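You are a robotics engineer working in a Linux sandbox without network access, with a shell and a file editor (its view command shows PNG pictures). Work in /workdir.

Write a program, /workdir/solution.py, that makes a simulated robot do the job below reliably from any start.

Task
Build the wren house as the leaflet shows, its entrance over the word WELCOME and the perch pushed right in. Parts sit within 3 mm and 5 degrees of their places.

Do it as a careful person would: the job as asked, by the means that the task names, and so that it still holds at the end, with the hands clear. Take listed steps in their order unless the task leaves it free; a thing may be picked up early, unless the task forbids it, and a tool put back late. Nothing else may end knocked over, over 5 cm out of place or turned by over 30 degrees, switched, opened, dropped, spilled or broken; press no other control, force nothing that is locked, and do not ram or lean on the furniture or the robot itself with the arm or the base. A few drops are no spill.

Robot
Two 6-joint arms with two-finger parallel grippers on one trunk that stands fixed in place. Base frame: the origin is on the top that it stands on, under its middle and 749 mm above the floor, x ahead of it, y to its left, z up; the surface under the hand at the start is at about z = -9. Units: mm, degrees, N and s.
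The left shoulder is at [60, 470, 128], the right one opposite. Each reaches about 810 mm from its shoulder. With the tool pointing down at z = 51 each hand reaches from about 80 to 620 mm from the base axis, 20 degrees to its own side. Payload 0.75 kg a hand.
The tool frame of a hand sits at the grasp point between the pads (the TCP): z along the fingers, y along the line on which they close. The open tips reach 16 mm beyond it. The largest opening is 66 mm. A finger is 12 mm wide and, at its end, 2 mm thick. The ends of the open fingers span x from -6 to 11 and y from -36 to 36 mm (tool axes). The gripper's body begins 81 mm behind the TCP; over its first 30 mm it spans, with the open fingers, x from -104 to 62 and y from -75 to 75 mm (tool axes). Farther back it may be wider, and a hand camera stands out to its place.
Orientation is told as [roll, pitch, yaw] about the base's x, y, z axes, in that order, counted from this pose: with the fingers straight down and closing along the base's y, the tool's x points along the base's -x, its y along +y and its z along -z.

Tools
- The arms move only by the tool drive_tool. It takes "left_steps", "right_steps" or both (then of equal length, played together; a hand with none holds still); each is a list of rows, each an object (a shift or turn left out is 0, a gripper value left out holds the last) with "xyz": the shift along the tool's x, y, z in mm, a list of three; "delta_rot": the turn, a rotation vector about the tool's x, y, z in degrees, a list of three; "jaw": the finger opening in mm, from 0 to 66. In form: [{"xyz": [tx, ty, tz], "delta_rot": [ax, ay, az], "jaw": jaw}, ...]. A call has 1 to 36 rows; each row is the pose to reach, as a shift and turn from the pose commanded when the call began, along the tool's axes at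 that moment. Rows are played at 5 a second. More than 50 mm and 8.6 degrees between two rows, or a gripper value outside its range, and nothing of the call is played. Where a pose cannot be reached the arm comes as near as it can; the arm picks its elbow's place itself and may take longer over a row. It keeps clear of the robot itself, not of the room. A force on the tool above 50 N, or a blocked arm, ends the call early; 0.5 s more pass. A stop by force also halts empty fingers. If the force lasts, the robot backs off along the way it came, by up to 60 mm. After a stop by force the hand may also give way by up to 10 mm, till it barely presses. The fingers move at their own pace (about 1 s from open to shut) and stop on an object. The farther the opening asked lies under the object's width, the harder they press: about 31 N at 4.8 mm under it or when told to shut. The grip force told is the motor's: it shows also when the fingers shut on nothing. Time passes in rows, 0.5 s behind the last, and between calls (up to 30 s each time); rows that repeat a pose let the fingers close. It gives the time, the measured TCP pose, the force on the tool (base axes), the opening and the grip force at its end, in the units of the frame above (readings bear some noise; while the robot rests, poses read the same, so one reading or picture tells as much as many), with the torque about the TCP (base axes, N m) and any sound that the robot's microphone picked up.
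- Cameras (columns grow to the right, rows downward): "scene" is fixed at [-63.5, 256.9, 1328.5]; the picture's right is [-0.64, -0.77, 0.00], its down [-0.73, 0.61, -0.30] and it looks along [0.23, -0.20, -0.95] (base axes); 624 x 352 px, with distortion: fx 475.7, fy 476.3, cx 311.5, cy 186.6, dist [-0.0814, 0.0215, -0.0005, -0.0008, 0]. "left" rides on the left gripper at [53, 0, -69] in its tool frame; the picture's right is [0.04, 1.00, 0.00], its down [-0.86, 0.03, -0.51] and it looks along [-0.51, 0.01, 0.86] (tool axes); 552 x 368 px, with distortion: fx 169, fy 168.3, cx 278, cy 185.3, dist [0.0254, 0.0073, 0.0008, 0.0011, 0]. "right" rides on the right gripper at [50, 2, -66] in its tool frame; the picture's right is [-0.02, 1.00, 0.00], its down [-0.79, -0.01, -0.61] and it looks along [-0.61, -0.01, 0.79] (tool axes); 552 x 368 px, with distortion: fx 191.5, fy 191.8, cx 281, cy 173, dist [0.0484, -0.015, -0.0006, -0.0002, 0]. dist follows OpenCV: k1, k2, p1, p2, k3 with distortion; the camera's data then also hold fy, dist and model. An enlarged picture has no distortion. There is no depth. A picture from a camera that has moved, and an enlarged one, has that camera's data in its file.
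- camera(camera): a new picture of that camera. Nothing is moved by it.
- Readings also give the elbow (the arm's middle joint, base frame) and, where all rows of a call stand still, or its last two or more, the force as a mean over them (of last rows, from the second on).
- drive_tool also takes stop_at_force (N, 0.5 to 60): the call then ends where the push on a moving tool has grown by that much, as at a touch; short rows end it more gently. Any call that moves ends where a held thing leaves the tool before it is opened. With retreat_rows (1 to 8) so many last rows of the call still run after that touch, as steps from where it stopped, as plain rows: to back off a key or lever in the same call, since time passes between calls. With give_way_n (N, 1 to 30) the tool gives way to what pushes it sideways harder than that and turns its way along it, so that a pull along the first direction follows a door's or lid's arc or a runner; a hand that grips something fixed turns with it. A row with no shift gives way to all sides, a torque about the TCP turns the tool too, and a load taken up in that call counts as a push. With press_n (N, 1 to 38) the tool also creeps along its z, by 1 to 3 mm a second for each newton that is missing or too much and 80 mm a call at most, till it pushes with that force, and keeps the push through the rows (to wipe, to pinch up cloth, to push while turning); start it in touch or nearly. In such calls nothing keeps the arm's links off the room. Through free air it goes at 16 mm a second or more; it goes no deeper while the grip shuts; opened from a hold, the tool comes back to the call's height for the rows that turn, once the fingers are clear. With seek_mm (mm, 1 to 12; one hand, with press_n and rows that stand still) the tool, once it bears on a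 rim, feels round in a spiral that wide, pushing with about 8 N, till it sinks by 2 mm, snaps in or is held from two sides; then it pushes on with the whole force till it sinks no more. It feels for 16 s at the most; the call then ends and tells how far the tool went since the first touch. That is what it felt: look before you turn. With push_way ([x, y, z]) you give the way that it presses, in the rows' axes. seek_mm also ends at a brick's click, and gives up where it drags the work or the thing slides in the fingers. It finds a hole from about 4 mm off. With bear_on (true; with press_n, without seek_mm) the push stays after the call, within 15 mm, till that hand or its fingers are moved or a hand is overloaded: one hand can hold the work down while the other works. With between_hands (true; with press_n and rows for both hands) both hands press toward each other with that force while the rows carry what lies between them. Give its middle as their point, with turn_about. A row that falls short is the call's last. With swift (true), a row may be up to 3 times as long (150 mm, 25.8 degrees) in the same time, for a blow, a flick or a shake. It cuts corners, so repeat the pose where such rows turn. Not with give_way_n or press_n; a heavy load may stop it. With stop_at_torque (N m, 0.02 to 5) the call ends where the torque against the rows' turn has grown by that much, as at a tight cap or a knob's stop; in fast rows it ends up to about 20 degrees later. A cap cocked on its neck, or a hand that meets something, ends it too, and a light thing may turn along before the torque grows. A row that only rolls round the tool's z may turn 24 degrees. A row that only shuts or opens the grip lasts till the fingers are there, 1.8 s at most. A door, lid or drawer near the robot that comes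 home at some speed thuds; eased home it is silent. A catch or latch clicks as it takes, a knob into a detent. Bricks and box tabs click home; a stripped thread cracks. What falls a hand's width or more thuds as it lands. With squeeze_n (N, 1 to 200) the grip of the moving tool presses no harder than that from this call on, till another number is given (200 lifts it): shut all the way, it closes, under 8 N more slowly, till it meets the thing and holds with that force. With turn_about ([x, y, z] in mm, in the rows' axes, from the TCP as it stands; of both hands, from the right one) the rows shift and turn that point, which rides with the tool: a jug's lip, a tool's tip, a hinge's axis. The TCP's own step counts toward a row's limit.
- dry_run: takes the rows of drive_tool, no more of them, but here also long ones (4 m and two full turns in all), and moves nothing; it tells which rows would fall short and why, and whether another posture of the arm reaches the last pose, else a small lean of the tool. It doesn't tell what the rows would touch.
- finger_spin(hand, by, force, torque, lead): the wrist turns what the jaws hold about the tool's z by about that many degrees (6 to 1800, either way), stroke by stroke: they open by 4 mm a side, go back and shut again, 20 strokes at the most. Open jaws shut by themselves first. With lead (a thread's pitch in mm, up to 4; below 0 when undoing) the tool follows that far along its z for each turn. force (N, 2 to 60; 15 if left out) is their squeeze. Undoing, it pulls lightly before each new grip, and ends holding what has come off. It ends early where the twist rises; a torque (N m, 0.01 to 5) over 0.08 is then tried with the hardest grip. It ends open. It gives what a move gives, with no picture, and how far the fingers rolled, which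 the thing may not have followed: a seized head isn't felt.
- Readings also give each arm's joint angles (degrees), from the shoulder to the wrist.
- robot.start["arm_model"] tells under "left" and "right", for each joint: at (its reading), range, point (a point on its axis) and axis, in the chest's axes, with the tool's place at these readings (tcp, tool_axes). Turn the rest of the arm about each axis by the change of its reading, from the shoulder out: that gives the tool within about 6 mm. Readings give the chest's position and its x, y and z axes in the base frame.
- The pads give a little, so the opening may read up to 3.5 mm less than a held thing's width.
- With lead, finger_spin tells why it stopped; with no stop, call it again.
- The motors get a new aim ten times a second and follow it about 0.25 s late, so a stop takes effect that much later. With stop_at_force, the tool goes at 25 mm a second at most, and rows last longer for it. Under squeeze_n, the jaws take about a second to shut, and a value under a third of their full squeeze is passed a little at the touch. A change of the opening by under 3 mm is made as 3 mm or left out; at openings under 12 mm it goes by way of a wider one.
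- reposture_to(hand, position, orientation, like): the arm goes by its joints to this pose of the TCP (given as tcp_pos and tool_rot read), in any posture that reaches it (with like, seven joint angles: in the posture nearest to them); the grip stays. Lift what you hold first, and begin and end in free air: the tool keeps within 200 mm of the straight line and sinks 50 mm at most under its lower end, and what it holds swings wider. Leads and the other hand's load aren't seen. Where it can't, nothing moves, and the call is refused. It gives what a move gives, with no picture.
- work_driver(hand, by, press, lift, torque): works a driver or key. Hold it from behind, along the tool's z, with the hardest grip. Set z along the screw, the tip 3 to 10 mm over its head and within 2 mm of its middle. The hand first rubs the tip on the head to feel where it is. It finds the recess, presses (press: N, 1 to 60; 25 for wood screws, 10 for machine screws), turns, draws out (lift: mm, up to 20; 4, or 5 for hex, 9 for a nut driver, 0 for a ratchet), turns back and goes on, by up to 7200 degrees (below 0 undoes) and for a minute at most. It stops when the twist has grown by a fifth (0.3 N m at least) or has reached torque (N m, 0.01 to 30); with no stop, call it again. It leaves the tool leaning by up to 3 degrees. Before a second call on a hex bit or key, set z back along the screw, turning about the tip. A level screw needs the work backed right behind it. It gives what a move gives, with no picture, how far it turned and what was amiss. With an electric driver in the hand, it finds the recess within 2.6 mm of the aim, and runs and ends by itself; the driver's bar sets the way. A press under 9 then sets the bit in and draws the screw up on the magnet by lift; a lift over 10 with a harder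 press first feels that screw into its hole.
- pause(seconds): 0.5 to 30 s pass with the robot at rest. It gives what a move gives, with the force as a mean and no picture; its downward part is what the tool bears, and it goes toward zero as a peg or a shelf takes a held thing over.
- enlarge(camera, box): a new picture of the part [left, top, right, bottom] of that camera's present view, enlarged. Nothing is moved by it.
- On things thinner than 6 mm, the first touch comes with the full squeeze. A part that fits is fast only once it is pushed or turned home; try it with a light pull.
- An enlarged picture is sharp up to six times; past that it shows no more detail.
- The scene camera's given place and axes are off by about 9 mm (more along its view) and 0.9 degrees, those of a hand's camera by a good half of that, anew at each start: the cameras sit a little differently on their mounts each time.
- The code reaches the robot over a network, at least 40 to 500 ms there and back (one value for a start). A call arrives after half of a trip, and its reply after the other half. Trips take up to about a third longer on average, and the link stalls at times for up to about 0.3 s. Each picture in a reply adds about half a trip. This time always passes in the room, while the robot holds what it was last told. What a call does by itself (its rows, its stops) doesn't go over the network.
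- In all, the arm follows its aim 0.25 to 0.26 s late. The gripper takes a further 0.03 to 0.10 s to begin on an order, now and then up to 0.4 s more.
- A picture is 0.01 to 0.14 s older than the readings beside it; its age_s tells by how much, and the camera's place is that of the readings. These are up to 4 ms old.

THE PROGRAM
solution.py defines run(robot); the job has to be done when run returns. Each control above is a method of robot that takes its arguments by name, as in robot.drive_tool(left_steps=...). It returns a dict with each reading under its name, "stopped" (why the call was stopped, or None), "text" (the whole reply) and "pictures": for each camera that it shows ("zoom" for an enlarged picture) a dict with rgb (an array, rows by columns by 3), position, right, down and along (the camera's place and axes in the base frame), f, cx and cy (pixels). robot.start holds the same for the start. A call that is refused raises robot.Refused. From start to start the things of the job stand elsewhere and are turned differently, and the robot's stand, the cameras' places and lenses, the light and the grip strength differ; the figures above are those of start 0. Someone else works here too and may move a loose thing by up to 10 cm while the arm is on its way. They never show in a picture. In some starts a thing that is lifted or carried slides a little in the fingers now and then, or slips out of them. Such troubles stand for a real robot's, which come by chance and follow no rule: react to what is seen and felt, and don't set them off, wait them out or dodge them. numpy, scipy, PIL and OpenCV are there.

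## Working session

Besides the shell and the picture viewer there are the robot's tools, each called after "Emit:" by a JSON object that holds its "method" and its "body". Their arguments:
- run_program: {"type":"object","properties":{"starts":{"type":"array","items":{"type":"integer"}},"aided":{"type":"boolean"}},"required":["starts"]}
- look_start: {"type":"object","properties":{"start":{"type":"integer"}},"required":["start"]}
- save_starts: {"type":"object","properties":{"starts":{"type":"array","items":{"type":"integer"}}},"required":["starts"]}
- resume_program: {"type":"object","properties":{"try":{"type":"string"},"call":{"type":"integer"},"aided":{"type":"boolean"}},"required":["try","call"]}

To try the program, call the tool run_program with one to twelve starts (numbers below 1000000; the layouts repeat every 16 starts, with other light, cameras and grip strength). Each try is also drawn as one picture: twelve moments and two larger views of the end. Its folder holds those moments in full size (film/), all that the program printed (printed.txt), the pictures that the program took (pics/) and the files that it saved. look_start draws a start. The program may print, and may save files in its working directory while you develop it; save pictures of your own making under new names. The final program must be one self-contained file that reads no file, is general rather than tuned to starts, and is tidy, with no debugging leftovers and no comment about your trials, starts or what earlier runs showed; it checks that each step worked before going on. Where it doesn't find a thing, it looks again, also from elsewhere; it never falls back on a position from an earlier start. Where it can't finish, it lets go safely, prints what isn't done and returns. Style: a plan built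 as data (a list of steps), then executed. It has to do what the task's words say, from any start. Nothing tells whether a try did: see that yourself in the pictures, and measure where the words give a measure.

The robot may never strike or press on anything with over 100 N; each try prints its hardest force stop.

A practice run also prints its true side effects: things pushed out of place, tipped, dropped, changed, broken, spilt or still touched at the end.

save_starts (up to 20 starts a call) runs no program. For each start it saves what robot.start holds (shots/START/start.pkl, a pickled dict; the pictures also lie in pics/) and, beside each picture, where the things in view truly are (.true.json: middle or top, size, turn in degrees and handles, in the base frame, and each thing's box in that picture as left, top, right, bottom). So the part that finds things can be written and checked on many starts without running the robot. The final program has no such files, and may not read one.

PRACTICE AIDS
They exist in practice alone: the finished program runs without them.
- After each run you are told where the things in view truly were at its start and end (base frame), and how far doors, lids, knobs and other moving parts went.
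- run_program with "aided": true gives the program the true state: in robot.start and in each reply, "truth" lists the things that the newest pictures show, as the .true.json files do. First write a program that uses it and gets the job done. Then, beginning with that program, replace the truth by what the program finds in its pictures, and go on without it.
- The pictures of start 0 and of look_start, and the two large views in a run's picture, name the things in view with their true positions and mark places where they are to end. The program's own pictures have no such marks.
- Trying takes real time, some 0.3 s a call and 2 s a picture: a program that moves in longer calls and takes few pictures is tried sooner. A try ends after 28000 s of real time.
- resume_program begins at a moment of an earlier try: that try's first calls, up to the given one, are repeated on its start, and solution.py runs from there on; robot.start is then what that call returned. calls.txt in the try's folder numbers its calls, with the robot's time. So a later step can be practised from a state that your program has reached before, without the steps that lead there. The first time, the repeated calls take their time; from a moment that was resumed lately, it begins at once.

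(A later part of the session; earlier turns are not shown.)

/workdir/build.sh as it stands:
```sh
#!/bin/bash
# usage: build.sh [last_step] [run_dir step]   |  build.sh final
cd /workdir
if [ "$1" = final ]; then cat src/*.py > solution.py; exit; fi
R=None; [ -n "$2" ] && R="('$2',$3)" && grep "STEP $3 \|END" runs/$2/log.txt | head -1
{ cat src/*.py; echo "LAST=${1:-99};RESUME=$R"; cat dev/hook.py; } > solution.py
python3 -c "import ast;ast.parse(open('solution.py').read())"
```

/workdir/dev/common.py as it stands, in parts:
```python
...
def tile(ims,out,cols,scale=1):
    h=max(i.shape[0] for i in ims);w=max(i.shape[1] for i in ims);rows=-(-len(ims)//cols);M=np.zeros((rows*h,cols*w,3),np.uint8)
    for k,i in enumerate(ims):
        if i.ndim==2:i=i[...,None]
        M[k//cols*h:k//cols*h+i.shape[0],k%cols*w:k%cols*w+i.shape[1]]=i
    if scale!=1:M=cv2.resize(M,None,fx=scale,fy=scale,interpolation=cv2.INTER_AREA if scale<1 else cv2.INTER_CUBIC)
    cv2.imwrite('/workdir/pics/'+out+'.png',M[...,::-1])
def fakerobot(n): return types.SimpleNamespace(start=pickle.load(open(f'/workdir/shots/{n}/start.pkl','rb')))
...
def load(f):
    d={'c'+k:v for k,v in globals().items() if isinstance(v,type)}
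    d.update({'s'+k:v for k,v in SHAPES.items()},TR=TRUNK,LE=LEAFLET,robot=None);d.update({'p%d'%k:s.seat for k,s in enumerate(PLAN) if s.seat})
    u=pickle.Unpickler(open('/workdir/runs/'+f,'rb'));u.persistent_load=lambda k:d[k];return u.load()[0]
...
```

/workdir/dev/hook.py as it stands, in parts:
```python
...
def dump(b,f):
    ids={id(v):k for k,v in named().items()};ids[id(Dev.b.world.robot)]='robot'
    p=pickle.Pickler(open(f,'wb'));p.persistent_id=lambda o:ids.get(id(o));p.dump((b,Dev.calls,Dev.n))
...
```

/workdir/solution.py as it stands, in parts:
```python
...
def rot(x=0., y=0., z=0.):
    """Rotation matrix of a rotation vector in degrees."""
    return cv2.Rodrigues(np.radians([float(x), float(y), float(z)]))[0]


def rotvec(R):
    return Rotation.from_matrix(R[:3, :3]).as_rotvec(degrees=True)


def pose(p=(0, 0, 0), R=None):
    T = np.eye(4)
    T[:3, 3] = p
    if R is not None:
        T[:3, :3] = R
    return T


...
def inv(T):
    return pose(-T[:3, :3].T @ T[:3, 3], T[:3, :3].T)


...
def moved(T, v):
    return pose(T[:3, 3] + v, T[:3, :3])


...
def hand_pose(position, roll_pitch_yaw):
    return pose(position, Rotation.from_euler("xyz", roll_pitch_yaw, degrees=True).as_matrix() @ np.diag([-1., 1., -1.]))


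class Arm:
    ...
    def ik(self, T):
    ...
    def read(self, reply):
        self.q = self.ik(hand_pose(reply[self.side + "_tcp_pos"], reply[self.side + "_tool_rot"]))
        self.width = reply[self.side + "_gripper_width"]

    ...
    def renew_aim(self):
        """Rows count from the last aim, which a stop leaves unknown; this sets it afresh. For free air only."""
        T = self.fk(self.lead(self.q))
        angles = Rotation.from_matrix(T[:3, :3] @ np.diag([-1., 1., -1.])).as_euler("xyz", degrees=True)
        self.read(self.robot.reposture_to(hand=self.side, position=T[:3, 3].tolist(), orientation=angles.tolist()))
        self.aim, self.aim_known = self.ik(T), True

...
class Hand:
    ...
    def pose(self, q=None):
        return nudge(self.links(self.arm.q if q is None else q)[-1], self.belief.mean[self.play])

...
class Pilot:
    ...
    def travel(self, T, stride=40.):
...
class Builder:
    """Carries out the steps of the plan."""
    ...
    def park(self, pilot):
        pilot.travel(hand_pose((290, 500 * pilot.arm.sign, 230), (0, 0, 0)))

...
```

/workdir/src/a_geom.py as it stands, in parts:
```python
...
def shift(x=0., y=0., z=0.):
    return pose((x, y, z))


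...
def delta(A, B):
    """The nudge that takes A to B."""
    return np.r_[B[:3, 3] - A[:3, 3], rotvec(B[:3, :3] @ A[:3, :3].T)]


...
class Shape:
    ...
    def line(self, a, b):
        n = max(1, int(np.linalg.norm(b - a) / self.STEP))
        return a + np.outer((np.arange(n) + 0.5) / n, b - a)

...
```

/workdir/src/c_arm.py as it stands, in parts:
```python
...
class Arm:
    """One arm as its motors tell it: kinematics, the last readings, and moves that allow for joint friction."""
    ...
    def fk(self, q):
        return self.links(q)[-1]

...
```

Emit:
{"method": "run_program", "body": {"starts": [4]}}

```text
start 4: the program ran to its end; ended at 303 s after 240 calls; force stops 0; side effects: none; picture: runs/018_start4/film.png
truly, at the start (base frame, mm): wren house floor middle [405.0, 13.0, 7.0], turned -97.0 degrees; entrance gable middle [428.0, 275.0, 57.0], turned 83.0 degrees; plain gable middle [489.0, 268.0, 57.0], turned -97.0 degrees; side board middle [370.0, 342.0, 18.0], turned 83.0 degrees; side board middle [391.0, 270.0, 18.0], turned 93.0 degrees; side board middle [314.0, 349.0, 18.0], turned -97.0 degrees; side board middle [300.0, 230.0, 18.0], turned -97.0 degrees; roof slat middle [390.0, -182.0, 11.0], turned 85.0 degrees; roof slat middle [397.0, -238.0, 11.0], turned 83.0 degrees; roof slat middle [389.0, -298.0, 11.0], turned 83.0 degrees; roof slat middle [366.0, -364.0, 11.0], turned 75.0 degrees; ridge beam middle [228.0, -222.0, 19.0], turned 86.0 degrees; chimney pot middle [268.0, -261.0, 16.0], turned -17.0 degrees; perch middle [237.0, -335.0, 5.0], turned -97.0 degrees; roof rack middle [333.0, -260.0, -1.0], turned -97.0 degrees; wall rack middle [396.0, 279.0, 1.0], turned -97.0 degrees
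truly, at the end (base frame, mm): wren house floor middle [405.0, 13.0, 7.0], turned -97.0 degrees; entrance gable middle [428.0, 275.0, 57.0], turned 83.0 degrees; plain gable middle [489.0, 268.0, 57.0], turned -97.0 degrees; side board middle [370.0, 342.0, 18.0], turned 83.0 degrees; side board middle [391.0, 270.0, 18.0], turned 93.0 degrees; side board middle [314.0, 349.0, 18.0], turned -97.0 degrees; side board middle [300.0, 230.0, 18.0], turned -97.0 degrees; roof slat middle [390.0, -182.0, 11.0], turned 85.0 degrees; roof slat middle [397.0, -238.0, 11.0], turned 83.0 degrees; roof slat middle [389.0, -298.0, 11.0], turned 83.0 degrees; roof slat middle [366.0, -364.0, 11.0], turned 75.0 degrees; ridge beam middle [228.0, -222.0, 19.0], turned 86.0 degrees; chimney pot middle [268.0, -261.0, 16.0], turned -17.0 degrees; perch middle [237.0, -335.0, 5.0], turned -97.0 degrees; roof rack middle [333.0, -260.0, -1.0], turned -97.0 degrees; wall rack middle [396.0, 279.0, 1.0], turned -97.0 degrees
```

```bash
cd /workdir && cat > dev/t.py <<'E'
from common import *
L=pickle.load(open('/workdir/runs/018_start4/L.pkl','rb'));a=Arm(fakerobot(4),'right')
for P in range(3):
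    print('P',P,[l[2] for l in L if l[0]==P][0])
    for tag in ('app','c1','c2','t1','t4','tr','ru','rd','r2'):
        K=[k for k,l in enumerate(L) if l[0]==P and l[1]==tag]
        e=np.array([L[k][3]-L[k][2] for k in K]);d=np.array([delta(a.fk(L[k][2])@shift(z=40),a.fk(L[k][3])@shift(z=40)) for k in K])
        ej=np.array([L[k][4]-L[k][3] for k in K])
        print(f'{tag:3s} dt {np.mean([L[k][5]-L[k-1][5] for k in K[1:]]):.1f} e',e.mean(0),'sd',e.std(0),'xyz',d.mean(0)[:3].round(1),d.std(0)[:3])
    print('ja-q sd',np.array([l[4]*np.sign(l[4]*l[3])-l[3] for l in L if l[0]==P]).std(0))
E
cd dev && python3 t.py
```

```text
P 0 [ 68.52  34.16  46.48  -0.52  96.59 -21.54]
app dt 2.8 e [ 0.15  1.49 -0.02  0.22  0.28  0.29] sd [0.07 0.2  0.38 0.13 0.25 0.15] xyz [ -2.4   0.3 -13.6] [0.57 0.41 2.46]
c1  dt 1.2 e [ 0.14  1.57 -0.    0.2   0.29  0.25] sd [0.06 0.15 0.26 0.14 0.18 0.15] xyz [ -2.2   0.  -14.4] [0.54 0.54 1.66]
c2  dt 1.2 e [0.13 1.7  0.03 0.15 0.23 0.24] sd [0.05 0.19 0.32 0.12 0.24 0.12] xyz [ -1.9   0.  -15.7] [0.53 0.41 2.27]
t1  dt 0.8 e [ 0.04  1.18  0.45 -0.12 -0.05  0.03] sd [0.   0.   0.   0.02 0.   0.  ] xyz [ -0.3  -1.  -13.2] [0.1  0.04 0.  ]
t4  dt 1.4 e [-0.    1.08  0.76 -0.04 -0.24 -0.  ] sd [0.02 0.05 0.15 0.05 0.09 0.02] xyz [ -0.3  -1.4 -13.9] [0.1  0.16 0.39]
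tr  dt 0.8 e [-0.02  1.04  0.86 -0.02 -0.29 -0.02] sd [0.   0.01 0.02 0.03 0.01 0.  ] xyz [ -0.3  -1.5 -14.1] [0.1  0.04 0.  ]
ru  dt 0.9 e [-0.14  0.5   1.3  -0.34 -0.47 -0.35] sd [0.05 0.24 0.33 0.11 0.27 0.07] xyz [  1.9  -2.6 -11.3] [0.2  0.21 2.45]
rd  dt 0.9 e [0.19 1.6  0.04 0.09 0.13 0.33] sd [0.05 0.21 0.2  0.08 0.17 0.11] xyz [ -2.    0.6 -14.9] [0.36 0.19 2.47]
r2  dt 0.8 e [0.17 1.74 0.   0.08 0.15 0.28] sd [0.06 0.08 0.26 0.09 0.22 0.11] xyz [ -1.9   0.4 -15.9] [0.33 0.28 1.89]
ja-q sd [0.03 0.06 0.1  0.05 0.07 0.06]
P 1 [ 68.53  34.09  55.86  -0.28  88.34 -21.56]
app dt 2.8 e [ 0.06  1.01  0.32  0.16 -0.05  0.04] sd [0.06 0.08 0.22 0.18 0.19 0.06] xyz [ -1.7  -1.1 -10.9] [0.75 0.53 1.45]
c1  dt 1.2 e [ 0.02  1.05  0.34  0.14 -0.06  0.01] sd [0.06 0.11 0.26 0.14 0.2  0.05] xyz [ -1.4  -1.4 -11.4] [0.54 0.49 1.22]
c2  dt 1.2 e [ 0.03  1.03  0.34  0.12 -0.01  0.01] sd [0.04 0.1  0.31 0.15 0.2  0.04] xyz [ -1.5  -1.6 -11.2] [0.63 0.71 1.85]
t1  dt 0.8 e [-0.04  1.14  0.47  0.06  0.05 -0.04] sd [0.01 0.01 0.02 0.03 0.04 0.01] xyz [ -1.   -2.8 -12.9] [0.11 0.11 0.  ]
t4  dt 1.4 e [-0.02  1.14  0.5   0.04  0.09 -0.02] sd [0.   0.02 0.07 0.02 0.05 0.  ] xyz [ -1.1  -3.  -13.1] [0.12 0.09 0.15]
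tr  dt 0.8 e [-0.02  1.13  0.54  0.04  0.06 -0.02] sd [0.   0.   0.   0.02 0.   0.  ] xyz [ -1.2  -3.1 -13.2] [0.1  0.04 0.  ]
ru  dt 0.8 e [-0.15  0.92  1.14 -0.29 -0.33 -0.12] sd [0.04 0.1  0.24 0.11 0.23 0.23] xyz [  1.1  -4.1 -14.4] [0.19 0.2  1.97]
rd  dt 0.9 e [ 0.15  1.02 -0.1   0.19  0.3   0.21] sd [0.06 0.14 0.25 0.12 0.23 0.05] xyz [-2.5 -0.5 -8.7] [0.08 0.13 2.03]
r2  dt 0.8 e [ 0.13  1.03 -0.15  0.18  0.31  0.19] sd [0.06 0.1  0.29 0.12 0.24 0.05] xyz [-2.3 -0.5 -8.7] [0.23 0.33 2.15]
ja-q sd [0.02 0.03 0.06 0.04 0.06 0.04]
P 2 [ 63.79  15.99  91.23  18.05  45.24 -36.25]
app dt 2.8 e [ 0.13  0.82  0.01 -0.14  0.37  0.23] sd [0.09 0.08 0.21 0.21 0.17 0.31] xyz [-1.9 -1.2 -8.6] [0.72 0.5  1.51]
c1  dt 1.2 e [ 0.11  0.71 -0.09 -0.2   0.41  0.26] sd [0.09 0.09 0.23 0.23 0.19 0.29] xyz [-1.4 -1.  -7. ] [0.59 0.62 1.73]
c2  dt 1.2 e [ 0.08  0.6  -0.09 -0.26  0.42  0.24] sd [0.1  0.1  0.14 0.27 0.14 0.3 ] xyz [-1.1 -1.2 -6. ] [0.55 0.47 1.22]
t1  dt 0.8 e [-0.02  0.99  0.43  0.12  0.25 -0.37] sd [0.   0.   0.   0.03 0.   0.  ] xyz [ -1.8  -3.  -12.7] [0.06 0.04 0.02]
t4  dt 1.4 e [-0.01  0.95  0.49  0.09  0.06 -0.32] sd [0.01 0.   0.02 0.02 0.03 0.05] xyz [ -1.5  -2.7 -12.5] [0.08 0.22 0.25]
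tr  dt 0.8 e [-0.02  0.95  0.44  0.1   0.03 -0.25] sd [0.   0.   0.   0.03 0.   0.  ] xyz [ -1.3  -2.4 -12.1] [0.06 0.04 0.02]
ru  dt 0.8 e [-0.14  1.71  1.02 -0.15 -0.25 -0.13] sd [0.09 0.06 0.1  0.16 0.15 0.18] xyz [ -0.2  -5.  -22.9] [0.35 0.27 0.63]
rd  dt 0.9 e [ 0.16  0.85  0.04 -0.08  0.31  0.23] sd [0.1  0.06 0.16 0.13 0.2  0.21] xyz [-2.2 -1.  -8.9] [0.58 0.22 1.21]
r2  dt 0.8 e [ 0.15  0.64 -0.01 -0.26  0.34  0.27] sd [0.1  0.05 0.17 0.21 0.25 0.22] xyz [-1.7 -1.1 -6.8] [0.34 0.31 1.11]
ja-q sd [0.03 0.03 0.06 0.07 0.05 0.08]
```

```bash
cd /workdir && cat > dev/t.py <<'E'
from common import *
L=pickle.load(open('/workdir/runs/018_start4/L.pkl','rb'));a=Arm(fakerobot(4),'right')
for P in (1,2):
    for tag in ('app','rd'):
        K=[k for k,l in enumerate(L) if l[0]==P and l[1]==tag];A=np.array([L[k][2] for k in K]);Q=np.array([L[k][3] for k in K])
        print(P,tag)
        for k in K:
            f=lambda v:' '.join(f'{x:4.0f}' for x in v*100)
            print(f(L[k][2]-A.mean(0)),'|',f(L[k][3]-Q.mean(0)),'||',f(delta(a.fk(A.mean(0)),a.fk(L[k][2]))[:3]),'|',f(delta(a.fk(Q.mean(0)),a.fk(L[k][3]))))
E
cd dev && python3 t.py
```

```text
1 app
  -2   11  -26    0   15   -2 |    1    1  -55    2   40    2 ||   29   34   37 |    1   62  281   14   -3   -1
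   5    2   -3   -0    1    5 |   -0   -2    8    2  -21    1 ||  -42   26   -4 |   11   42  -29   14   -3   -1
  -7  -12    8    0    4   -7 |   -3   -2  -16   -1   13   -2 ||   43  -64   67 |   31    2  101    4   -3   -1
  -3  -18   30    0  -12   -3 |    1   -2   46   -3  -18    2 ||   -2  -73    5 |  -39  -98 -229  -26    7   -1
  -0    1    4    0   -5   -0 |    6   -3  -12  -33    9   -2 ||    2    3  -28 |   61   -8   91   -6  -33    9
   6   -6   10   -0   -5    6 |   10   -5   25   14   -9   10 ||  -56   -1   -2 | -149   -8  -89   -6   17   -1
  -0    8   -2    0   -6   -0 |  -11    5  -38   30   30  -11 ||   11   27  -61 |   11   32  151   14   27   -1
   1   14  -25   -0   11    1 |    8    3   -0    8   -4    9 ||   12   50    6 |  -89   52  -29    4    7   -1
   5    3  -11   -0    8    5 |   -1    5    4   12  -20   -0 ||  -41   27   34 |   -9   62  -69   14    7   -1
  -6   -3   15    0  -12   -6 |  -11   -2   37  -31  -20   -9 ||   44  -28  -53 |  171 -138 -179  -26  -23   -1
1 rd
   1   -8    2   -0    6    1 |    8    0   38  -17  -31    2 ||  -19  -25   63 |  -25  -22 -202  -13  -13    7
  -3  -21   43    0  -22   -3 |   -1    6   42   -2  -24    2 ||   -4  -85  -35 |   -5  -72 -272  -23    7   -3
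  -2   11  -17    0    6   -2 |   -1   -4    1   -1   -5   -8 ||   31   31   -8 |   15    8   28    7   -3    7
   2    3  -15   -0   12    2 |   -7    2   -9   18    7   -4 ||  -13   19   48 |    5    8   28    7   17   -3
  -3    5  -13    0    8   -3 |   -8   -8  -30   12   25   -5 ||   31   10   20 |   35    8  228   17    7   -3
   5   10   -0   -0  -10    5 |    9    3  -42  -10   27   13 ||  -26   50  -88 |  -25   68  188    7  -13   -3
2 app
   4    1    8    0  -10    1 |    0   -4   41   32  -23  -35 ||  -32    7  -50 | -103  -73 -176   -1   14   14
  -1   -9    0   -2    8    3 |    7   -1   34    4   -8   -1 ||   -8  -27   64 | -123  -93 -196  -21   14    4
   6   -1  -15   -9   13   15 |   -3    6  -17  -28   11    6 ||  -31   39   82 |   97   -3   24  -11  -21    4
  -2   -4   16    5  -12   -8 |   15   -2   10  -28  -10   60 ||   -6  -38  -55 |  -73   -3  -56  -11    5  -31
  -8    6   -6    4    2  -10 |   -7    0  -30    5   36   -8 ||   63   -0  -13 |   37   17  144   -1    5    9
   2   -6   -4   -4    9    7 |    6   -2   16  -12  -21    5 ||  -18   -4   64 |  -13  -13  -66   -1  -12   -1
   3   -0    3   -1   -4    3 |   -1    3  -26    6   17  -14 ||  -23    6  -15 |   17   67  124    9   -3   14
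  -3  -11    5   -0    6   -1 |  -18   -0   -1   39   11  -48 ||   -2  -46   54 |   57  -33   24    9   14   14
 -10   -2   23   13  -17  -23 |   -9   -2   17    5  -26   -3 ||   51  -71 -102 |   87  -33  -56    9   -3  -16
   7   24  -30   -6    3   12 |   11    3  -45  -21   12   37 ||    6  133  -29 |   17  167  234   19  -12  -11
2 rd
   8    3   -1   -4   -5    9 |   19    1    3  -24  -12   32 ||  -50   38  -21 |  -95   50  -27   -3   -9   -5
   1   -5   -2   -3    6    4 |   -6    4   15    6  -13  -14 ||  -12   -9   48 |   35  -40 -107   -3   -0    0
   2    2   -6   -2    3    4 |    7    2  -16    0   21    9 ||   -7   22   13 |  -65   40   63   -3    9    5
   3   -2    8    0   -7    1 |  -10    3   24   19  -28  -28 ||  -29   -8  -26 |   55  -40 -127    7    0    0
  -4   -5   14    5   -7  -10 |    8   -7   18   -9  -13   19 ||   13  -48  -33 |  -55  -30  -47   -3   -0  -10
 -10    7  -14    4   10  -10 |  -17   -2  -43    7   46  -18 ||   86    5   19 |  125   20  243    7    0   10
```

```bash
cd /workdir && cat > dev/t.py <<'E'
from common import *
L=pickle.load(open('/workdir/runs/018_start4/L.pkl','rb'));a=Arm(fakerobot(4),'right')
f=lambda v:' '.join(f'{x:.0f}' for x in v*100)
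for P in (0,1):
    for l in L:
        if l[0]==P and l[1] in('app','c1','c2')+(('ru','rd','r2') if P else ()): print(P,l[1],f(l[3]-l[2]),'|',f(l[4]*np.sign(l[4]*l[3]+1e-9)-l[2]) if l[1]=='app' else '')
E
cd dev && python3 t.py; sed -n 20,23p ../runs/018_start4/calls.txt | cut -c1-400
```

```text
0 app 20 117 16 13 22 32 | 18 124 12 12 31 24
0 c1 17 138 -10 19 40 19 | 
0 c2 20 141 -12 13 27 21 | 
0 app 12 138 -89 20 87 24 | 10 132 -81 22 86 25
0 c1 11 140 51 2 -8 21 | 
0 c2 15 148 64 -1 -20 25 | 
0 app 5 136 33 19 -1 27 | 4 133 28 22 7 20
0 c1 4 150 26 15 2 16 | 
0 c2 2 160 26 21 5 14 | 
0 app 12 151 -3 15 29 24 | 10 145 4 11 27 25
0 c1 11 151 26 17 23 23 | 
0 c2 13 169 -23 11 41 24 | 
0 app 9 156 6 47 18 34 | 15 157 -5 42 26 30
0 c1 7 162 -15 47 32 22 | 
0 c2 10 181 45 1 -12 30 | 
0 app 14 151 12 28 9 37 | 11 146 26 21 6 37
0 c1 12 163 -34 28 43 35 | 
0 c2 13 165 -29 28 35 35 | 
0 app 15 155 30 40 12 40 | 15 157 19 32 21 40
0 c1 16 157 -4 34 31 40 | 
0 c2 15 172 -3 36 38 38 | 
0 app 30 160 -54 9 58 60 | 34 159 -52 12 51 60
0 c1 29 165 -33 5 42 59 | 
0 c2 13 181 11 13 17 44 | 
0 app 19 197 -9 1 27 9 | 18 193 -4 -8 29 3
0 c1 16 196 8 3 33 6 | 
0 c2 19 214 -8 -1 40 8 | 
0 app 15 135 32 25 13 8 | 16 148 7 22 32 11
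0 c1 13 152 -19 25 48 5 | 
0 c2 13 165 -41 25 57 5 | 
1 app 9 91 3 19 20 8 | 7 91 -6 18 26 6
1 c1 5 95 25 24 8 4 | 
1 c2 5 94 -14 22 25 5 | 
1 app -0 97 43 19 -26 -1 | -0 100 31 18 -10 -1
1 c1 -4 97 44 19 -27 -5 | 
1 c2 -0 93 51 15 -20 -1 | 
1 app 10 111 8 15 4 10 | 12 114 0 18 17 1
1 c1 4 122 14 17 10 3 | 
1 c2 6 117 37 13 1 6 | 
1 app 10 118 48 13 -10 9 | 8 121 37 8 -7 7
1 c1 12 123 21 7 -2 12 | 
1 c2 9 119 29 17 -2 9 | 
1 app 12 97 15 -17 9 2 | 15 102 4 -12 26 4
1 c1 11 104 -16 -17 34 2 | 
1 c2 8 99 -26 -13 39 -1 | 
1 app 9 102 47 30 -9 9 | 9 108 37 28 6 -2
1 c1 1 114 16 30 10 -0 | 
1 c2 3 112 30 26 6 1 | 
1 app -6 98 -4 47 31 -7 | -5 95 -11 38 37 -6
1 c1 -7 99 76 17 -30 -7 | 
1 c2 -4 98 85 4 -31 -4 | 
1 app 13 91 56 24 -20 12 | 14 89 52 18 -10 3
1 c1 3 90 68 24 -32 2 | 
1 c2 2 90 40 28 -12 1 | 
1 app -1 104 47 28 -33 -2 | -0 100 49 28 -27 -11
1 c1 0 97 49 24 -19 -1 | 
1 c2 -1 100 60 26 -11 -2 | 
1 app -0 102 54 -15 -12 1 | 1 105 43 -12 -7 -0
1 c1 -2 108 47 -6 -8 -2 | 
1 c2 -0 105 44 -15 -5 1 | 
1 ru -7 95 121 -43 -38 4 | 
1 rd 22 110 26 2 -7 22 | 
1 r2 20 114 9 2 6 20 | 
1 ru -14 113 149 -28 -67 7 | 
1 rd 16 128 -12 17 29 26 | 
1 r2 17 119 14 17 13 16 | 
1 ru -20 82 106 -14 -31 2 | 
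1 rd 16 87 7 18 19 15 | 
1 r2 17 94 -27 13 34 27 | 
1 ru -18 86 107 -30 -21 -46 | 
1 rd 6 100 -5 37 26 15 | 
1 r2 3 96 16 37 9 12 | 
1 ru -13 87 131 -40 -49 -42 | 
1 rd 10 88 -28 31 47 19 | 
1 r2 7 97 -47 31 58 16 | 
1 ru -17 89 71 -17 7 4 | 
1 rd 19 95 -52 9 67 29 | 
1 r2 15 97 -52 9 65 24 | 
20 35.3 s drive_tool
21 38.1 s drive_tool
22 39.3 s drive_tool
23 40.5 s drive_tool
```

```bash
cd /workdir && ./build.sh final && cat >> solution.py <<'E'

def run(robot):
    import pickle
    b=Builder(robot);p=b.right;a=p.arm;L=[];rnd=np.random.default_rng(1)
    b.park(b.left)
    def rec(tag,r): a.read(r);L.append((P,tag,a.aim,a.q,np.array(r['right_joint angles'])[[0,1,3,4,5,6]],r['t'],np.array(r['right_force']),np.array(r['right_ft_torque']),r['text']))
    def go(tag,aims,**kw):
        back=inv(a.fk(a.aim));rows=[dict(xyz=T[:3,3].tolist(),delta_rot=rotvec(T).tolist()) for T in (back@a.fk(q) for q in aims)]
        r=robot.drive_tool(right_steps=rows,**kw);a.aim=aims[-1];rec(tag,r)
    for P,(z,lean) in enumerate([(130,0),(130,30)]):
        p.travel(pose((250,15,z),rot(x=lean)@hand_pose((0,0,0),(0,0,90))[:3,:3]));a.renew_aim()
        H=a.fk(a.aim);side=np.array([.5,-2,-1.5,.9,1,.9])/16
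        small=(5,11,16,16,12,8,5,3,1.5,.5,0);large=(5,11,16,16,12,8,5,2.5,0)
        for tag,zs,sd,mode,kw in [('A',large,.5,0,{}),('B',small,0,0,{}),('C',small,.5,1,{}),('D',large,.5,1,{}),('E',large+(0,0,0),.5,0,{}),('F',large,0,1,{}),('G',small,.5,0,dict(stop_at_force=60))]:
            for rep in range(9):
                T=moved(H,rnd.normal(0,1,3)*sd)
                go(tag,[a.ik(moved(T,(z/2,0,z))) if mode else a.ik(T)+side*z for z in zs],**kw)
    pickle.dump(L,open('L.pkl','wb'))
E
cat > dev/t.py <<'E'
from common import *
L=pickle.load(open(f'/workdir/runs/{sys.argv[1]}/L.pkl','rb'));a=Arm(fakerobot(4),'right')
for P,tag in dict.fromkeys(l[:2] for l in L):
        K=[k for k,l in enumerate(L) if l[0]==P and l[1]==tag]
        e=np.array([L[k][3]-L[k][2] for k in K]);d=np.array([delta(a.fk(L[k][2])@shift(z=40),a.fk(L[k][3])@shift(z=40)) for k in K])
        print(P,f'{tag:3s} dt {np.mean([L[k][5]-L[k-1][5] for k in K[1:]]):.1f} e',e.mean(0),'sd',e.std(0),'xyz',d.std(0))
E
```

```text
(no output)
```

Emit:
{"method": "run_program", "body": {"starts": [4]}}

```text
start 4: the program ran to its end; ended at 359 s after 133 calls; force stops 0; side effects: none; picture: runs/019_start4/film.png
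truly, at the start (base frame, mm): wren house floor middle [405.0, 13.0, 7.0], turned -97.0 degrees; entrance gable middle [428.0, 275.0, 57.0], turned 83.0 degrees; plain gable middle [489.0, 268.0, 57.0], turned -97.0 degrees; side board middle [370.0, 342.0, 18.0], turned 83.0 degrees; side board middle [391.0, 270.0, 18.0], turned 93.0 degrees; side board middle [314.0, 349.0, 18.0], turned -97.0 degrees; side board middle [300.0, 230.0, 18.0], turned -97.0 degrees; roof slat middle [390.0, -182.0, 11.0], turned 85.0 degrees; roof slat middle [397.0, -238.0, 11.0], turned 83.0 degrees; roof slat middle [389.0, -298.0, 11.0], turned 83.0 degrees; roof slat middle [366.0, -364.0, 11.0], turned 75.0 degrees; ridge beam middle [228.0, -222.0, 19.0], turned 86.0 degrees; chimney pot middle [268.0, -261.0, 16.0], turned -17.0 degrees; perch middle [237.0, -335.0, 5.0], turned -97.0 degrees; roof rack middle [333.0, -260.0, -1.0], turned -97.0 degrees; wall rack middle [396.0, 279.0, 1.0], turned -97.0 degrees
truly, at the end (base frame, mm): wren house floor middle [405.0, 13.0, 7.0], turned -97.0 degrees; entrance gable middle [428.0, 275.0, 57.0], turned 83.0 degrees; plain gable middle [489.0, 268.0, 57.0], turned -97.0 degrees; side board middle [370.0, 342.0, 18.0], turned 83.0 degrees; side board middle [391.0, 270.0, 18.0], turned 93.0 degrees; side board middle [314.0, 349.0, 18.0], turned -97.0 degrees; side board middle [300.0, 230.0, 18.0], turned -97.0 degrees; roof slat middle [390.0, -182.0, 11.0], turned 85.0 degrees; roof slat middle [397.0, -238.0, 11.0], turned 83.0 degrees; roof slat middle [389.0, -298.0, 11.0], turned 83.0 degrees; roof slat middle [366.0, -364.0, 11.0], turned 75.0 degrees; ridge beam middle [228.0, -222.0, 19.0], turned 86.0 degrees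; chimney pot middle [268.0, -261.0, 16.0], turned -17.0 degrees; perch middle [237.0, -335.0, 5.0], turned -97.0 degrees; roof rack middle [333.0, -260.0, -1.0], turned -97.0 degrees; wall rack middle [396.0, 279.0, 1.0], turned -97.0 degrees
```

```bash
cd /workdir/dev && python3 t.py 019_start4
```

```text
0 A   dt 2.4 e [ 0.12  0.17  0.33  0.15 -0.12  0.21] sd [0.06 0.15 0.26 0.12 0.18 0.19] xyz [0.31 0.34 0.51 0.12 0.11 0.17]
0 B   dt 2.8 e [ 0.12  0.28  0.42  0.12 -0.15  0.12] sd [0.05 0.16 0.21 0.1  0.14 0.09] xyz [0.56 0.43 1.04 0.13 0.1  0.1 ]
0 C   dt 2.8 e [-0.24  1.58  0.01  0.16  0.18 -0.36] sd [0.05 0.16 0.09 0.03 0.06 0.05] xyz [0.36 0.24 1.59 0.16 0.06 0.03]
0 D   dt 2.4 e [-0.25  1.82 -0.13  0.14  0.23 -0.39] sd [0.06 0.11 0.28 0.04 0.16 0.06] xyz [0.61 0.44 1.6  0.14 0.07 0.05]
0 E   dt 3.0 e [ 0.14  0.28  0.26  0.12 -0.07  0.21] sd [0.04 0.15 0.22 0.12 0.18 0.17] xyz [0.53 0.3  0.85 0.16 0.11 0.16]
0 F   dt 2.4 e [-0.17  1.89 -0.42  0.03  0.51 -0.38] sd [0.06 0.11 0.17 0.03 0.12 0.06] xyz [0.43 0.46 1.36 0.14 0.07 0.  ]
0 G   dt 3.5 e [ 0.14  0.35  0.4   0.1  -0.16  0.13] sd [0.06 0.1  0.15 0.05 0.09 0.21] xyz [0.62 0.38 0.81 0.14 0.08 0.17]
1 A   dt 2.4 e [0.19 0.25 0.21 0.02 0.01 0.08] sd [0.1  0.08 0.18 0.17 0.21 0.22] xyz [0.61 0.58 0.58 0.07 0.1  0.11]
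1 B   dt 2.8 e [0.13 0.28 0.18 0.07 0.05 0.  ] sd [0.06 0.1  0.08 0.21 0.13 0.15] xyz [0.34 0.36 0.62 0.12 0.16 0.06]
1 C   dt 2.8 e [-0.31  0.56 -0.06 -0.02  0.43 -0.02] sd [0.06 0.07 0.13 0.05 0.08 0.08] xyz [0.55 0.4  1.27 0.12 0.07 0.06]
1 D   dt 2.4 e [-0.3   0.51 -0.06 -0.05  0.44 -0.01] sd [0.05 0.06 0.1  0.03 0.06 0.07] xyz [0.38 0.42 0.79 0.07 0.08 0.1 ]
1 E   dt 3.0 e [ 0.14  0.18  0.39  0.13 -0.11 -0.17] sd [0.1  0.09 0.11 0.17 0.14 0.22] xyz [0.65 0.27 0.71 0.12 0.1  0.1 ]
1 F   dt 2.4 e [-0.31  0.35  0.11 -0.08  0.22  0.02] sd [0.08 0.03 0.13 0.08 0.1  0.11] xyz [0.6  0.39 0.64 0.06 0.04 0.06]
1 G   dt 3.5 e [ 0.12  0.27  0.25  0.05  0.02 -0.02] sd [0.06 0.07 0.18 0.22 0.16 0.22] xyz [0.48 0.49 0.69 0.13 0.13 0.08]
```

```bash
cd /workdir && ./build.sh final && cat >> solution.py <<'E'

def run(robot):
    import pickle
    b=Builder(robot);p=b.right;a=p.arm;L=[];rnd=np.random.default_rng(1);P=0
    b.park(b.left)
    def rec(tag,r): a.read(r);L.append((P,tag,a.aim,a.q,np.array(r['right_joint angles'])[[0,1,3,4,5,6]],r['t'],np.array(r['right_force']),np.array(r['right_ft_torque']),r['text']))
    def go(tag,aims,**kw):
        back=inv(a.fk(a.aim));rows=[dict(xyz=T[:3,3].tolist(),delta_rot=rotvec(T).tolist()) for T in (back@a.fk(q) for q in aims)]
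        r=robot.drive_tool(right_steps=rows,**kw);a.aim=aims[-1];rec(tag,r)
    p.travel(hand_pose((250,15,190),(0,0,90)));a.renew_aim()
    e=np.array([1,0,0,0,0,1])/9.1
    for n in (1,8):
        for s in (.05,.12,.19,.28,.45,.9):
            for rep in range(12): go(f'x{n}_{s}',[a.aim+e*s*(k+1)*(-1)**rep for k in range(n)])
        for s in (.02,.045,.09,.18):
            for rep in range(12): go(f'r{n}_{s}',[a.aim+np.eye(6)[5]*s*(k+1)*(-1)**rep for k in range(n)])
    for s,n in ((.12,1),(.12,10),(.45,1),(.9,1)):
        go('pre',[a.aim+e*2])
        for rep in range(24): go(f'c{n}_{s}',[a.aim+e*s*(k+1) for k in range(n)])
    for rep in range(10):
        go('big',[a.aim+e*5*(-1)**rep]);go('zero',[a.aim])
    pickle.dump(L,open('L.pkl','wb'))
E
cat > dev/t.py <<'E'
from common import *
L=pickle.load(open(f'/workdir/runs/{sys.argv[1]}/L.pkl','rb'));a=Arm(fakerobot(4),'right')
f=lambda v:' '.join(f'{x:.0f}' for x in v*100)
for P,tag in dict.fromkeys(l[:2] for l in L):
        K=[k for k,l in enumerate(L) if l[0]==P and l[1]==tag]
        e=np.array([L[k][3]-L[k][2] for k in K])
        print(tag,'J3',f(e[:,2]),*(('J1',f(e[:,0])) if tag[0] in 'cbz' else ()))
E
```

```text
(no output)
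```

Emit:
{"method": "run_program", "body": {"starts": [4]}}

```text
start 4: the program ran to its end; ended at 505 s after 365 calls; force stops 0; side effects: none; picture: runs/020_start4/film.png
truly, at the start (base frame, mm): wren house floor middle [405.0, 13.0, 7.0], turned -97.0 degrees; entrance gable middle [428.0, 275.0, 57.0], turned 83.0 degrees; plain gable middle [489.0, 268.0, 57.0], turned -97.0 degrees; side board middle [370.0, 342.0, 18.0], turned 83.0 degrees; side board middle [391.0, 270.0, 18.0], turned 93.0 degrees; side board middle [314.0, 349.0, 18.0], turned -97.0 degrees; side board middle [300.0, 230.0, 18.0], turned -97.0 degrees; roof slat middle [390.0, -182.0, 11.0], turned 85.0 degrees; roof slat middle [397.0, -238.0, 11.0], turned 83.0 degrees; roof slat middle [389.0, -298.0, 11.0], turned 83.0 degrees; roof slat middle [366.0, -364.0, 11.0], turned 75.0 degrees; ridge beam middle [228.0, -222.0, 19.0], turned 86.0 degrees; chimney pot middle [268.0, -261.0, 16.0], turned -17.0 degrees; perch middle [237.0, -335.0, 5.0], turned -97.0 degrees; roof rack middle [333.0, -260.0, -1.0], turned -97.0 degrees; wall rack middle [396.0, 279.0, 1.0], turned -97.0 degrees
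truly, at the end (base frame, mm): wren house floor middle [405.0, 13.0, 7.0], turned -97.0 degrees; entrance gable middle [428.0, 275.0, 57.0], turned 83.0 degrees; plain gable middle [489.0, 268.0, 57.0], turned -97.0 degrees; side board middle [370.0, 342.0, 18.0], turned 83.0 degrees; side board middle [391.0, 270.0, 18.0], turned 93.0 degrees; side board middle [314.0, 349.0, 18.0], turned -97.0 degrees; side board middle [300.0, 230.0, 18.0], turned -97.0 degrees; roof slat middle [390.0, -182.0, 11.0], turned 85.0 degrees; roof slat middle [397.0, -238.0, 11.0], turned 83.0 degrees; roof slat middle [389.0, -298.0, 11.0], turned 83.0 degrees; roof slat middle [366.0, -364.0, 11.0], turned 75.0 degrees; ridge beam middle [228.0, -222.0, 19.0], turned 86.0 degrees; chimney pot middle [268.0, -261.0, 16.0], turned -17.0 degrees; perch middle [237.0, -335.0, 5.0], turned -97.0 degrees; wall rack middle [396.0, 279.0, 1.0], turned -97.0 degrees; roof rack middle [333.0, -260.0, -1.0], turned -97.0 degrees
```

```bash
cd /workdir/dev && python3 t.py 020_start4
```

```text
x1_0.05 J3 44 44 44 44 44 44 44 44 44 44 44 44
x1_0.12 J3 44 44 44 44 44 44 44 44 44 44 44 44
x1_0.19 J3 44 51 63 63 63 63 63 63 63 63 63 63
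x1_0.28 J3 58 39 39 39 33 33 33 33 33 46 40 12
x1_0.45 J3 12 -28 -16 -30 -30 -30 -30 -30 -30 -30 19 19
x1_0.9 J3 23 23 23 23 23 23 19 19 19 19 44 46
r1_0.02 J3 46 46 46 52 52 55 37 37 37 57 57 57
r1_0.045 J3 57 57 57 57 57 57 57 57 57 57 57 57
r1_0.09 J3 57 57 57 57 57 65 81 81 81 81 81 81
r1_0.18 J3 81 81 81 81 81 81 81 81 81 81 81 81
x8_0.05 J3 61 63 66 26 26 6 12 12 12 12 25 45
x8_0.12 J3 39 39 34 30 30 28 28 28 56 49 54 30
x8_0.19 J3 34 42 42 39 33 39 39 39 42 42 47 47
x8_0.28 J3 35 38 -1 20 24 26 18 42 36 43 30 30
x8_0.45 J3 4 29 2 23 3 23 31 26 31 31 31 24
x8_0.9 J3 12 20 34 46 43 44 25 33 53 31 53 58
r8_0.02 J3 13 9 18 23 56 56 56 56 56 34 47 16
r8_0.045 J3 29 35 37 37 35 35 35 35 35 35 35 35
r8_0.09 J3 66 28 48 28 48 55 54 83 78 94 99 100
r8_0.18 J3 74 80 28 49 52 32 59 79 110 100 71 62
pre J3 62 127 102 110
c1_0.12 J3 58 58 58 58 58 58 58 58 58 52 52 52 52 52 52 52 59 59 59 62 128 112 112 112 J1 -6 -8 -9 -10 -12 -13 -14 -15 -17 -18 -19 -20 -22 -23 -24 -26 -27 -29 -30 -27 -16 -12 -14 -15
c10_0.12 J3 84 82 78 76 79 82 123 128 102 90 89 91 116 112 96 108 111 97 103 84 99 99 95 101 J1 -19 -15 -22 -22 -26 -24 -26 -24 -17 -20 -23 -21 -34 -21 -27 -24 -26 -21 -15 -20 -16 -24 -19 -22
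c1_0.45 J3 102 105 108 110 110 95 95 95 77 77 77 79 79 79 83 82 84 84 113 106 105 102 104 104 J1 -25 -24 -25 -26 -31 -20 -25 -30 -19 -24 -29 -27 -32 -37 -36 -32 -36 -41 -38 -37 -33 -26 -30 -35
c1_0.9 J3 139 126 112 89 89 92 90 114 116 124 111 113 104 145 146 146 149 138 139 132 132 114 157 139 J1 -46 -56 -53 -47 -56 -50 -58 -60 -69 -57 -59 -57 -49 -36 -30 -40 -37 -28 -37 -30 -40 -35 -40 -35
big J3 143 159 140 145 131 142 152 196 192 172 J1 -38 -2 -45 -3 -37 0 -43 10 -34 4
zero J3 143 157 143 141 131 141 164 200 192 190 J1 -38 -3 -43 -6 -33 -1 -34 8 -29 -6
```

```bash
cd /workdir/dev && cat > t.py <<'E'
from common import *
L=pickle.load(open(f'/workdir/runs/020_start4/L.pkl','rb'));a=Arm(fakerobot(4),'right')
im=np.full((900,1440,3),255,np.uint8);e=np.array([l[3]-l[2] for l in L]);q=np.array([l[3] for l in L])
for j in range(6):
    y0=75+150*j;sc=(100,60,40,100,60,100)[j];cv2.line(im,(0,y0),(1440,y0),(200,200,200));cv2.putText(im,f'J{j+1} e0={e[0,j]:.2f} {sc}px/deg',(2,y0-55),0,.4,(0,0,0))
    cv2.polylines(im,[np.c_[np.arange(len(L))*4,y0-(e[:,j]-e[0,j])*sc].astype(np.int32)],False,(200,0,0),1,cv2.LINE_AA)
last=None
for k,l in enumerate(L):
    if l[1]!=last and l[1] not in('pre','zero') and last!='zero': cv2.line(im,(4*k,0),(4*k,900),(220,220,255));cv2.putText(im,l[1],(4*k,890-12*(k//12%2)),0,.33,(0,0,0))
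    last=l[1]
tile([im],'a',1)
print(L[300][-1][:1200]);print(set(l[-1].split('\n')[0][:60] for l in L if 'short' in l[-1] or 'reach' in l[-1]))
E
python3 t.py
```

```text
t: 458.2
left_tcp_pos: [289.2, 498.9, 230.5]
left_tool_rot: [-0.8, -0.7, -0.1]
left_force: [-1.1, -1.3, -2.0]
left_ft_torque: [0.11, -0.15, -0.02]
left_gripper_width: 66.0
left_finger_force: 0.0
left_joint angles: [-7.9, -24.6, 0.0, 113.7, 0.9, 90.4, -8.1]
left_elbow: [-10.0, 459.9, 426.0]
right_tcp_pos: [215.0, 28.3, 193.6]
right_tool_rot: [-0.7, -0.4, 90.0]
right_force: [2.4, 8.3, 0.9]
right_ft_torque: [-0.08, 0.12, 0.05]
right_gripper_width: 66.0
right_finger_force: 0.1
right_joint angles: [72.9, 36.3, 0.0, 42.5, -0.6, 100.6, -17.3]
right_elbow: [126.0, -255.0, 334.9]
right joints allow a turn about the tool's z of: [190.0, -150.0]
chest position: [0.0, -0.1, 128.1]
chest axes: [[1.0, 0.0, 0.0], [0.0, 1.0, 0.0], [0.0, 0.0, 1.0]]
set()
```

View /workdir/pics/a.png

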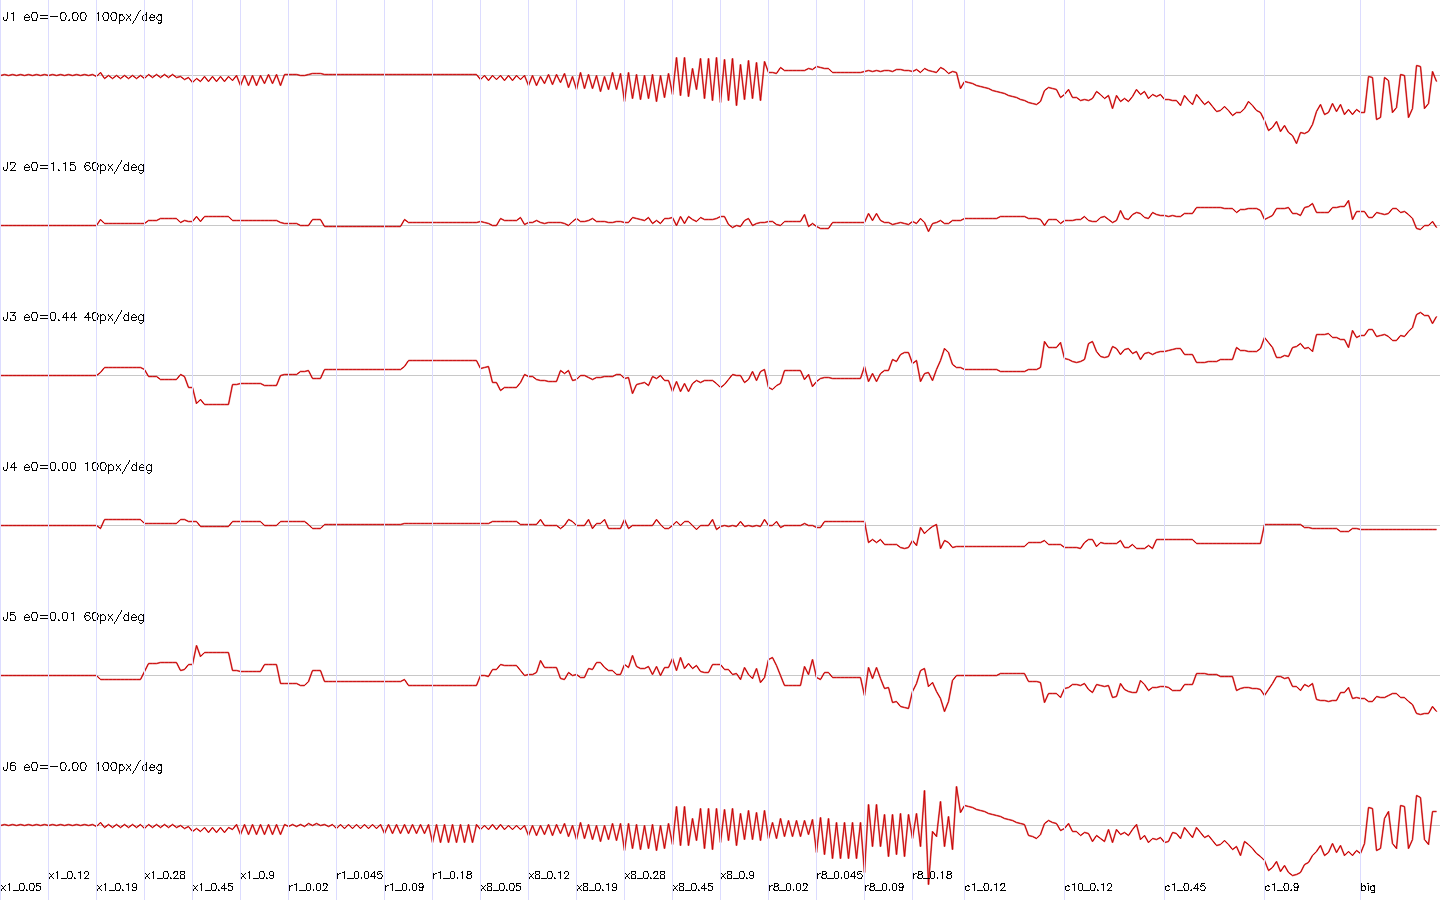

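```bash
cd /workdir/dev && cat > t.py <<'E'
from common import *
L=pickle.load(open('/workdir/runs/018_start4/L.pkl','rb'));a=Arm(fakerobot(4),'right')
f=lambda v:' '.join(f'{x:.1f}' for x in v)
for P in range(3):
    for tag in('c1','c2','r2'):
        d=np.array([delta(a.fk(L[k-1][3])@shift(z=40),a.fk(L[k][3])@shift(z=40)) for k,l in enumerate(L) if l[0]==P and l[1]==tag])
        print(P,tag,'x',f(d[:,0]),'| y',f(d[:,1]),'| z',f(d[:,2]))
E
python3 t.py
```

```text
0 c1 x 0.1 0.5 0.2 -0.3 0.2 0.2 0.3 0.2 -0.2 0.3 | y 0.1 -1.1 0.0 -0.7 0.0 0.1 0.3 -0.2 -0.9 0.2 | z -2.6 -9.5 -2.9 -3.5 -1.5 -0.7 -0.4 -3.5 -2.8 -0.8
0 c2 x 0.2 -0.2 -0.1 0.4 1.4 -0.0 -0.1 0.9 0.0 0.1 | y 0.6 0.0 -0.2 0.9 -1.0 0.1 -0.3 -0.9 0.2 0.4 | z -2.1 -3.4 -2.9 -1.1 -6.9 -2.5 -3.4 -5.8 -2.8 -2.1
0 r2 x 0.5 0.4 -0.2 -0.1 0.3 -0.1 | y 0.1 0.0 -0.5 -0.3 0.2 -0.3 | z -4.4 -5.5 -3.3 -6.8 -3.9 -6.2
1 c1 x -0.1 0.3 0.2 0.3 0.1 0.9 0.8 0.8 -0.2 -0.2 | y -0.5 -0.2 -0.7 0.7 0.2 0.1 -1.4 -0.4 -0.7 0.1 | z -3.5 -2.0 -3.3 -1.1 -0.9 -1.5 -6.3 -2.6 -1.5 -2.2
1 c2 x 0.4 -0.4 -0.3 -0.3 0.2 -0.2 0.2 0.1 -0.3 0.2 | y 0.8 -0.5 -0.6 -0.3 0.2 -0.5 -0.5 0.4 -0.8 -0.1 | z 0.1 -2.0 -2.8 -2.0 -1.1 -2.6 -2.3 -0.5 -2.9 -1.5
1 r2 x 0.2 -0.2 0.4 0.1 0.3 0.4 | y -0.0 -0.4 0.7 -0.3 0.2 -0.1 | z -3.5 -4.5 -2.8 -4.7 -3.8 -4.2
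2 c1 x 0.4 1.5 0.2 0.3 0.6 0.1 0.6 0.4 0.4 0.2 | y 0.5 0.1 -0.2 -0.0 -0.0 0.4 0.6 0.6 0.4 0.1 | z -0.2 -0.8 -1.4 -1.2 -0.5 0.2 0.4 0.3 0.2 -0.5
2 c2 x 0.9 0.1 0.3 0.5 -0.0 -0.0 0.4 0.1 0.5 0.6 | y 0.1 0.3 -0.1 0.2 0.1 0.2 -0.6 -1.1 -0.2 -0.4 | z -0.3 0.1 -0.5 -0.5 -1.1 -1.2 -2.0 -2.1 -1.7 -1.5
2 r2 x 0.9 0.2 0.9 0.1 0.5 0.3 | y -0.1 0.5 -0.1 -0.5 -0.1 -0.1 | z -2.3 -1.2 -2.0 -1.7 -2.3 -1.9
```

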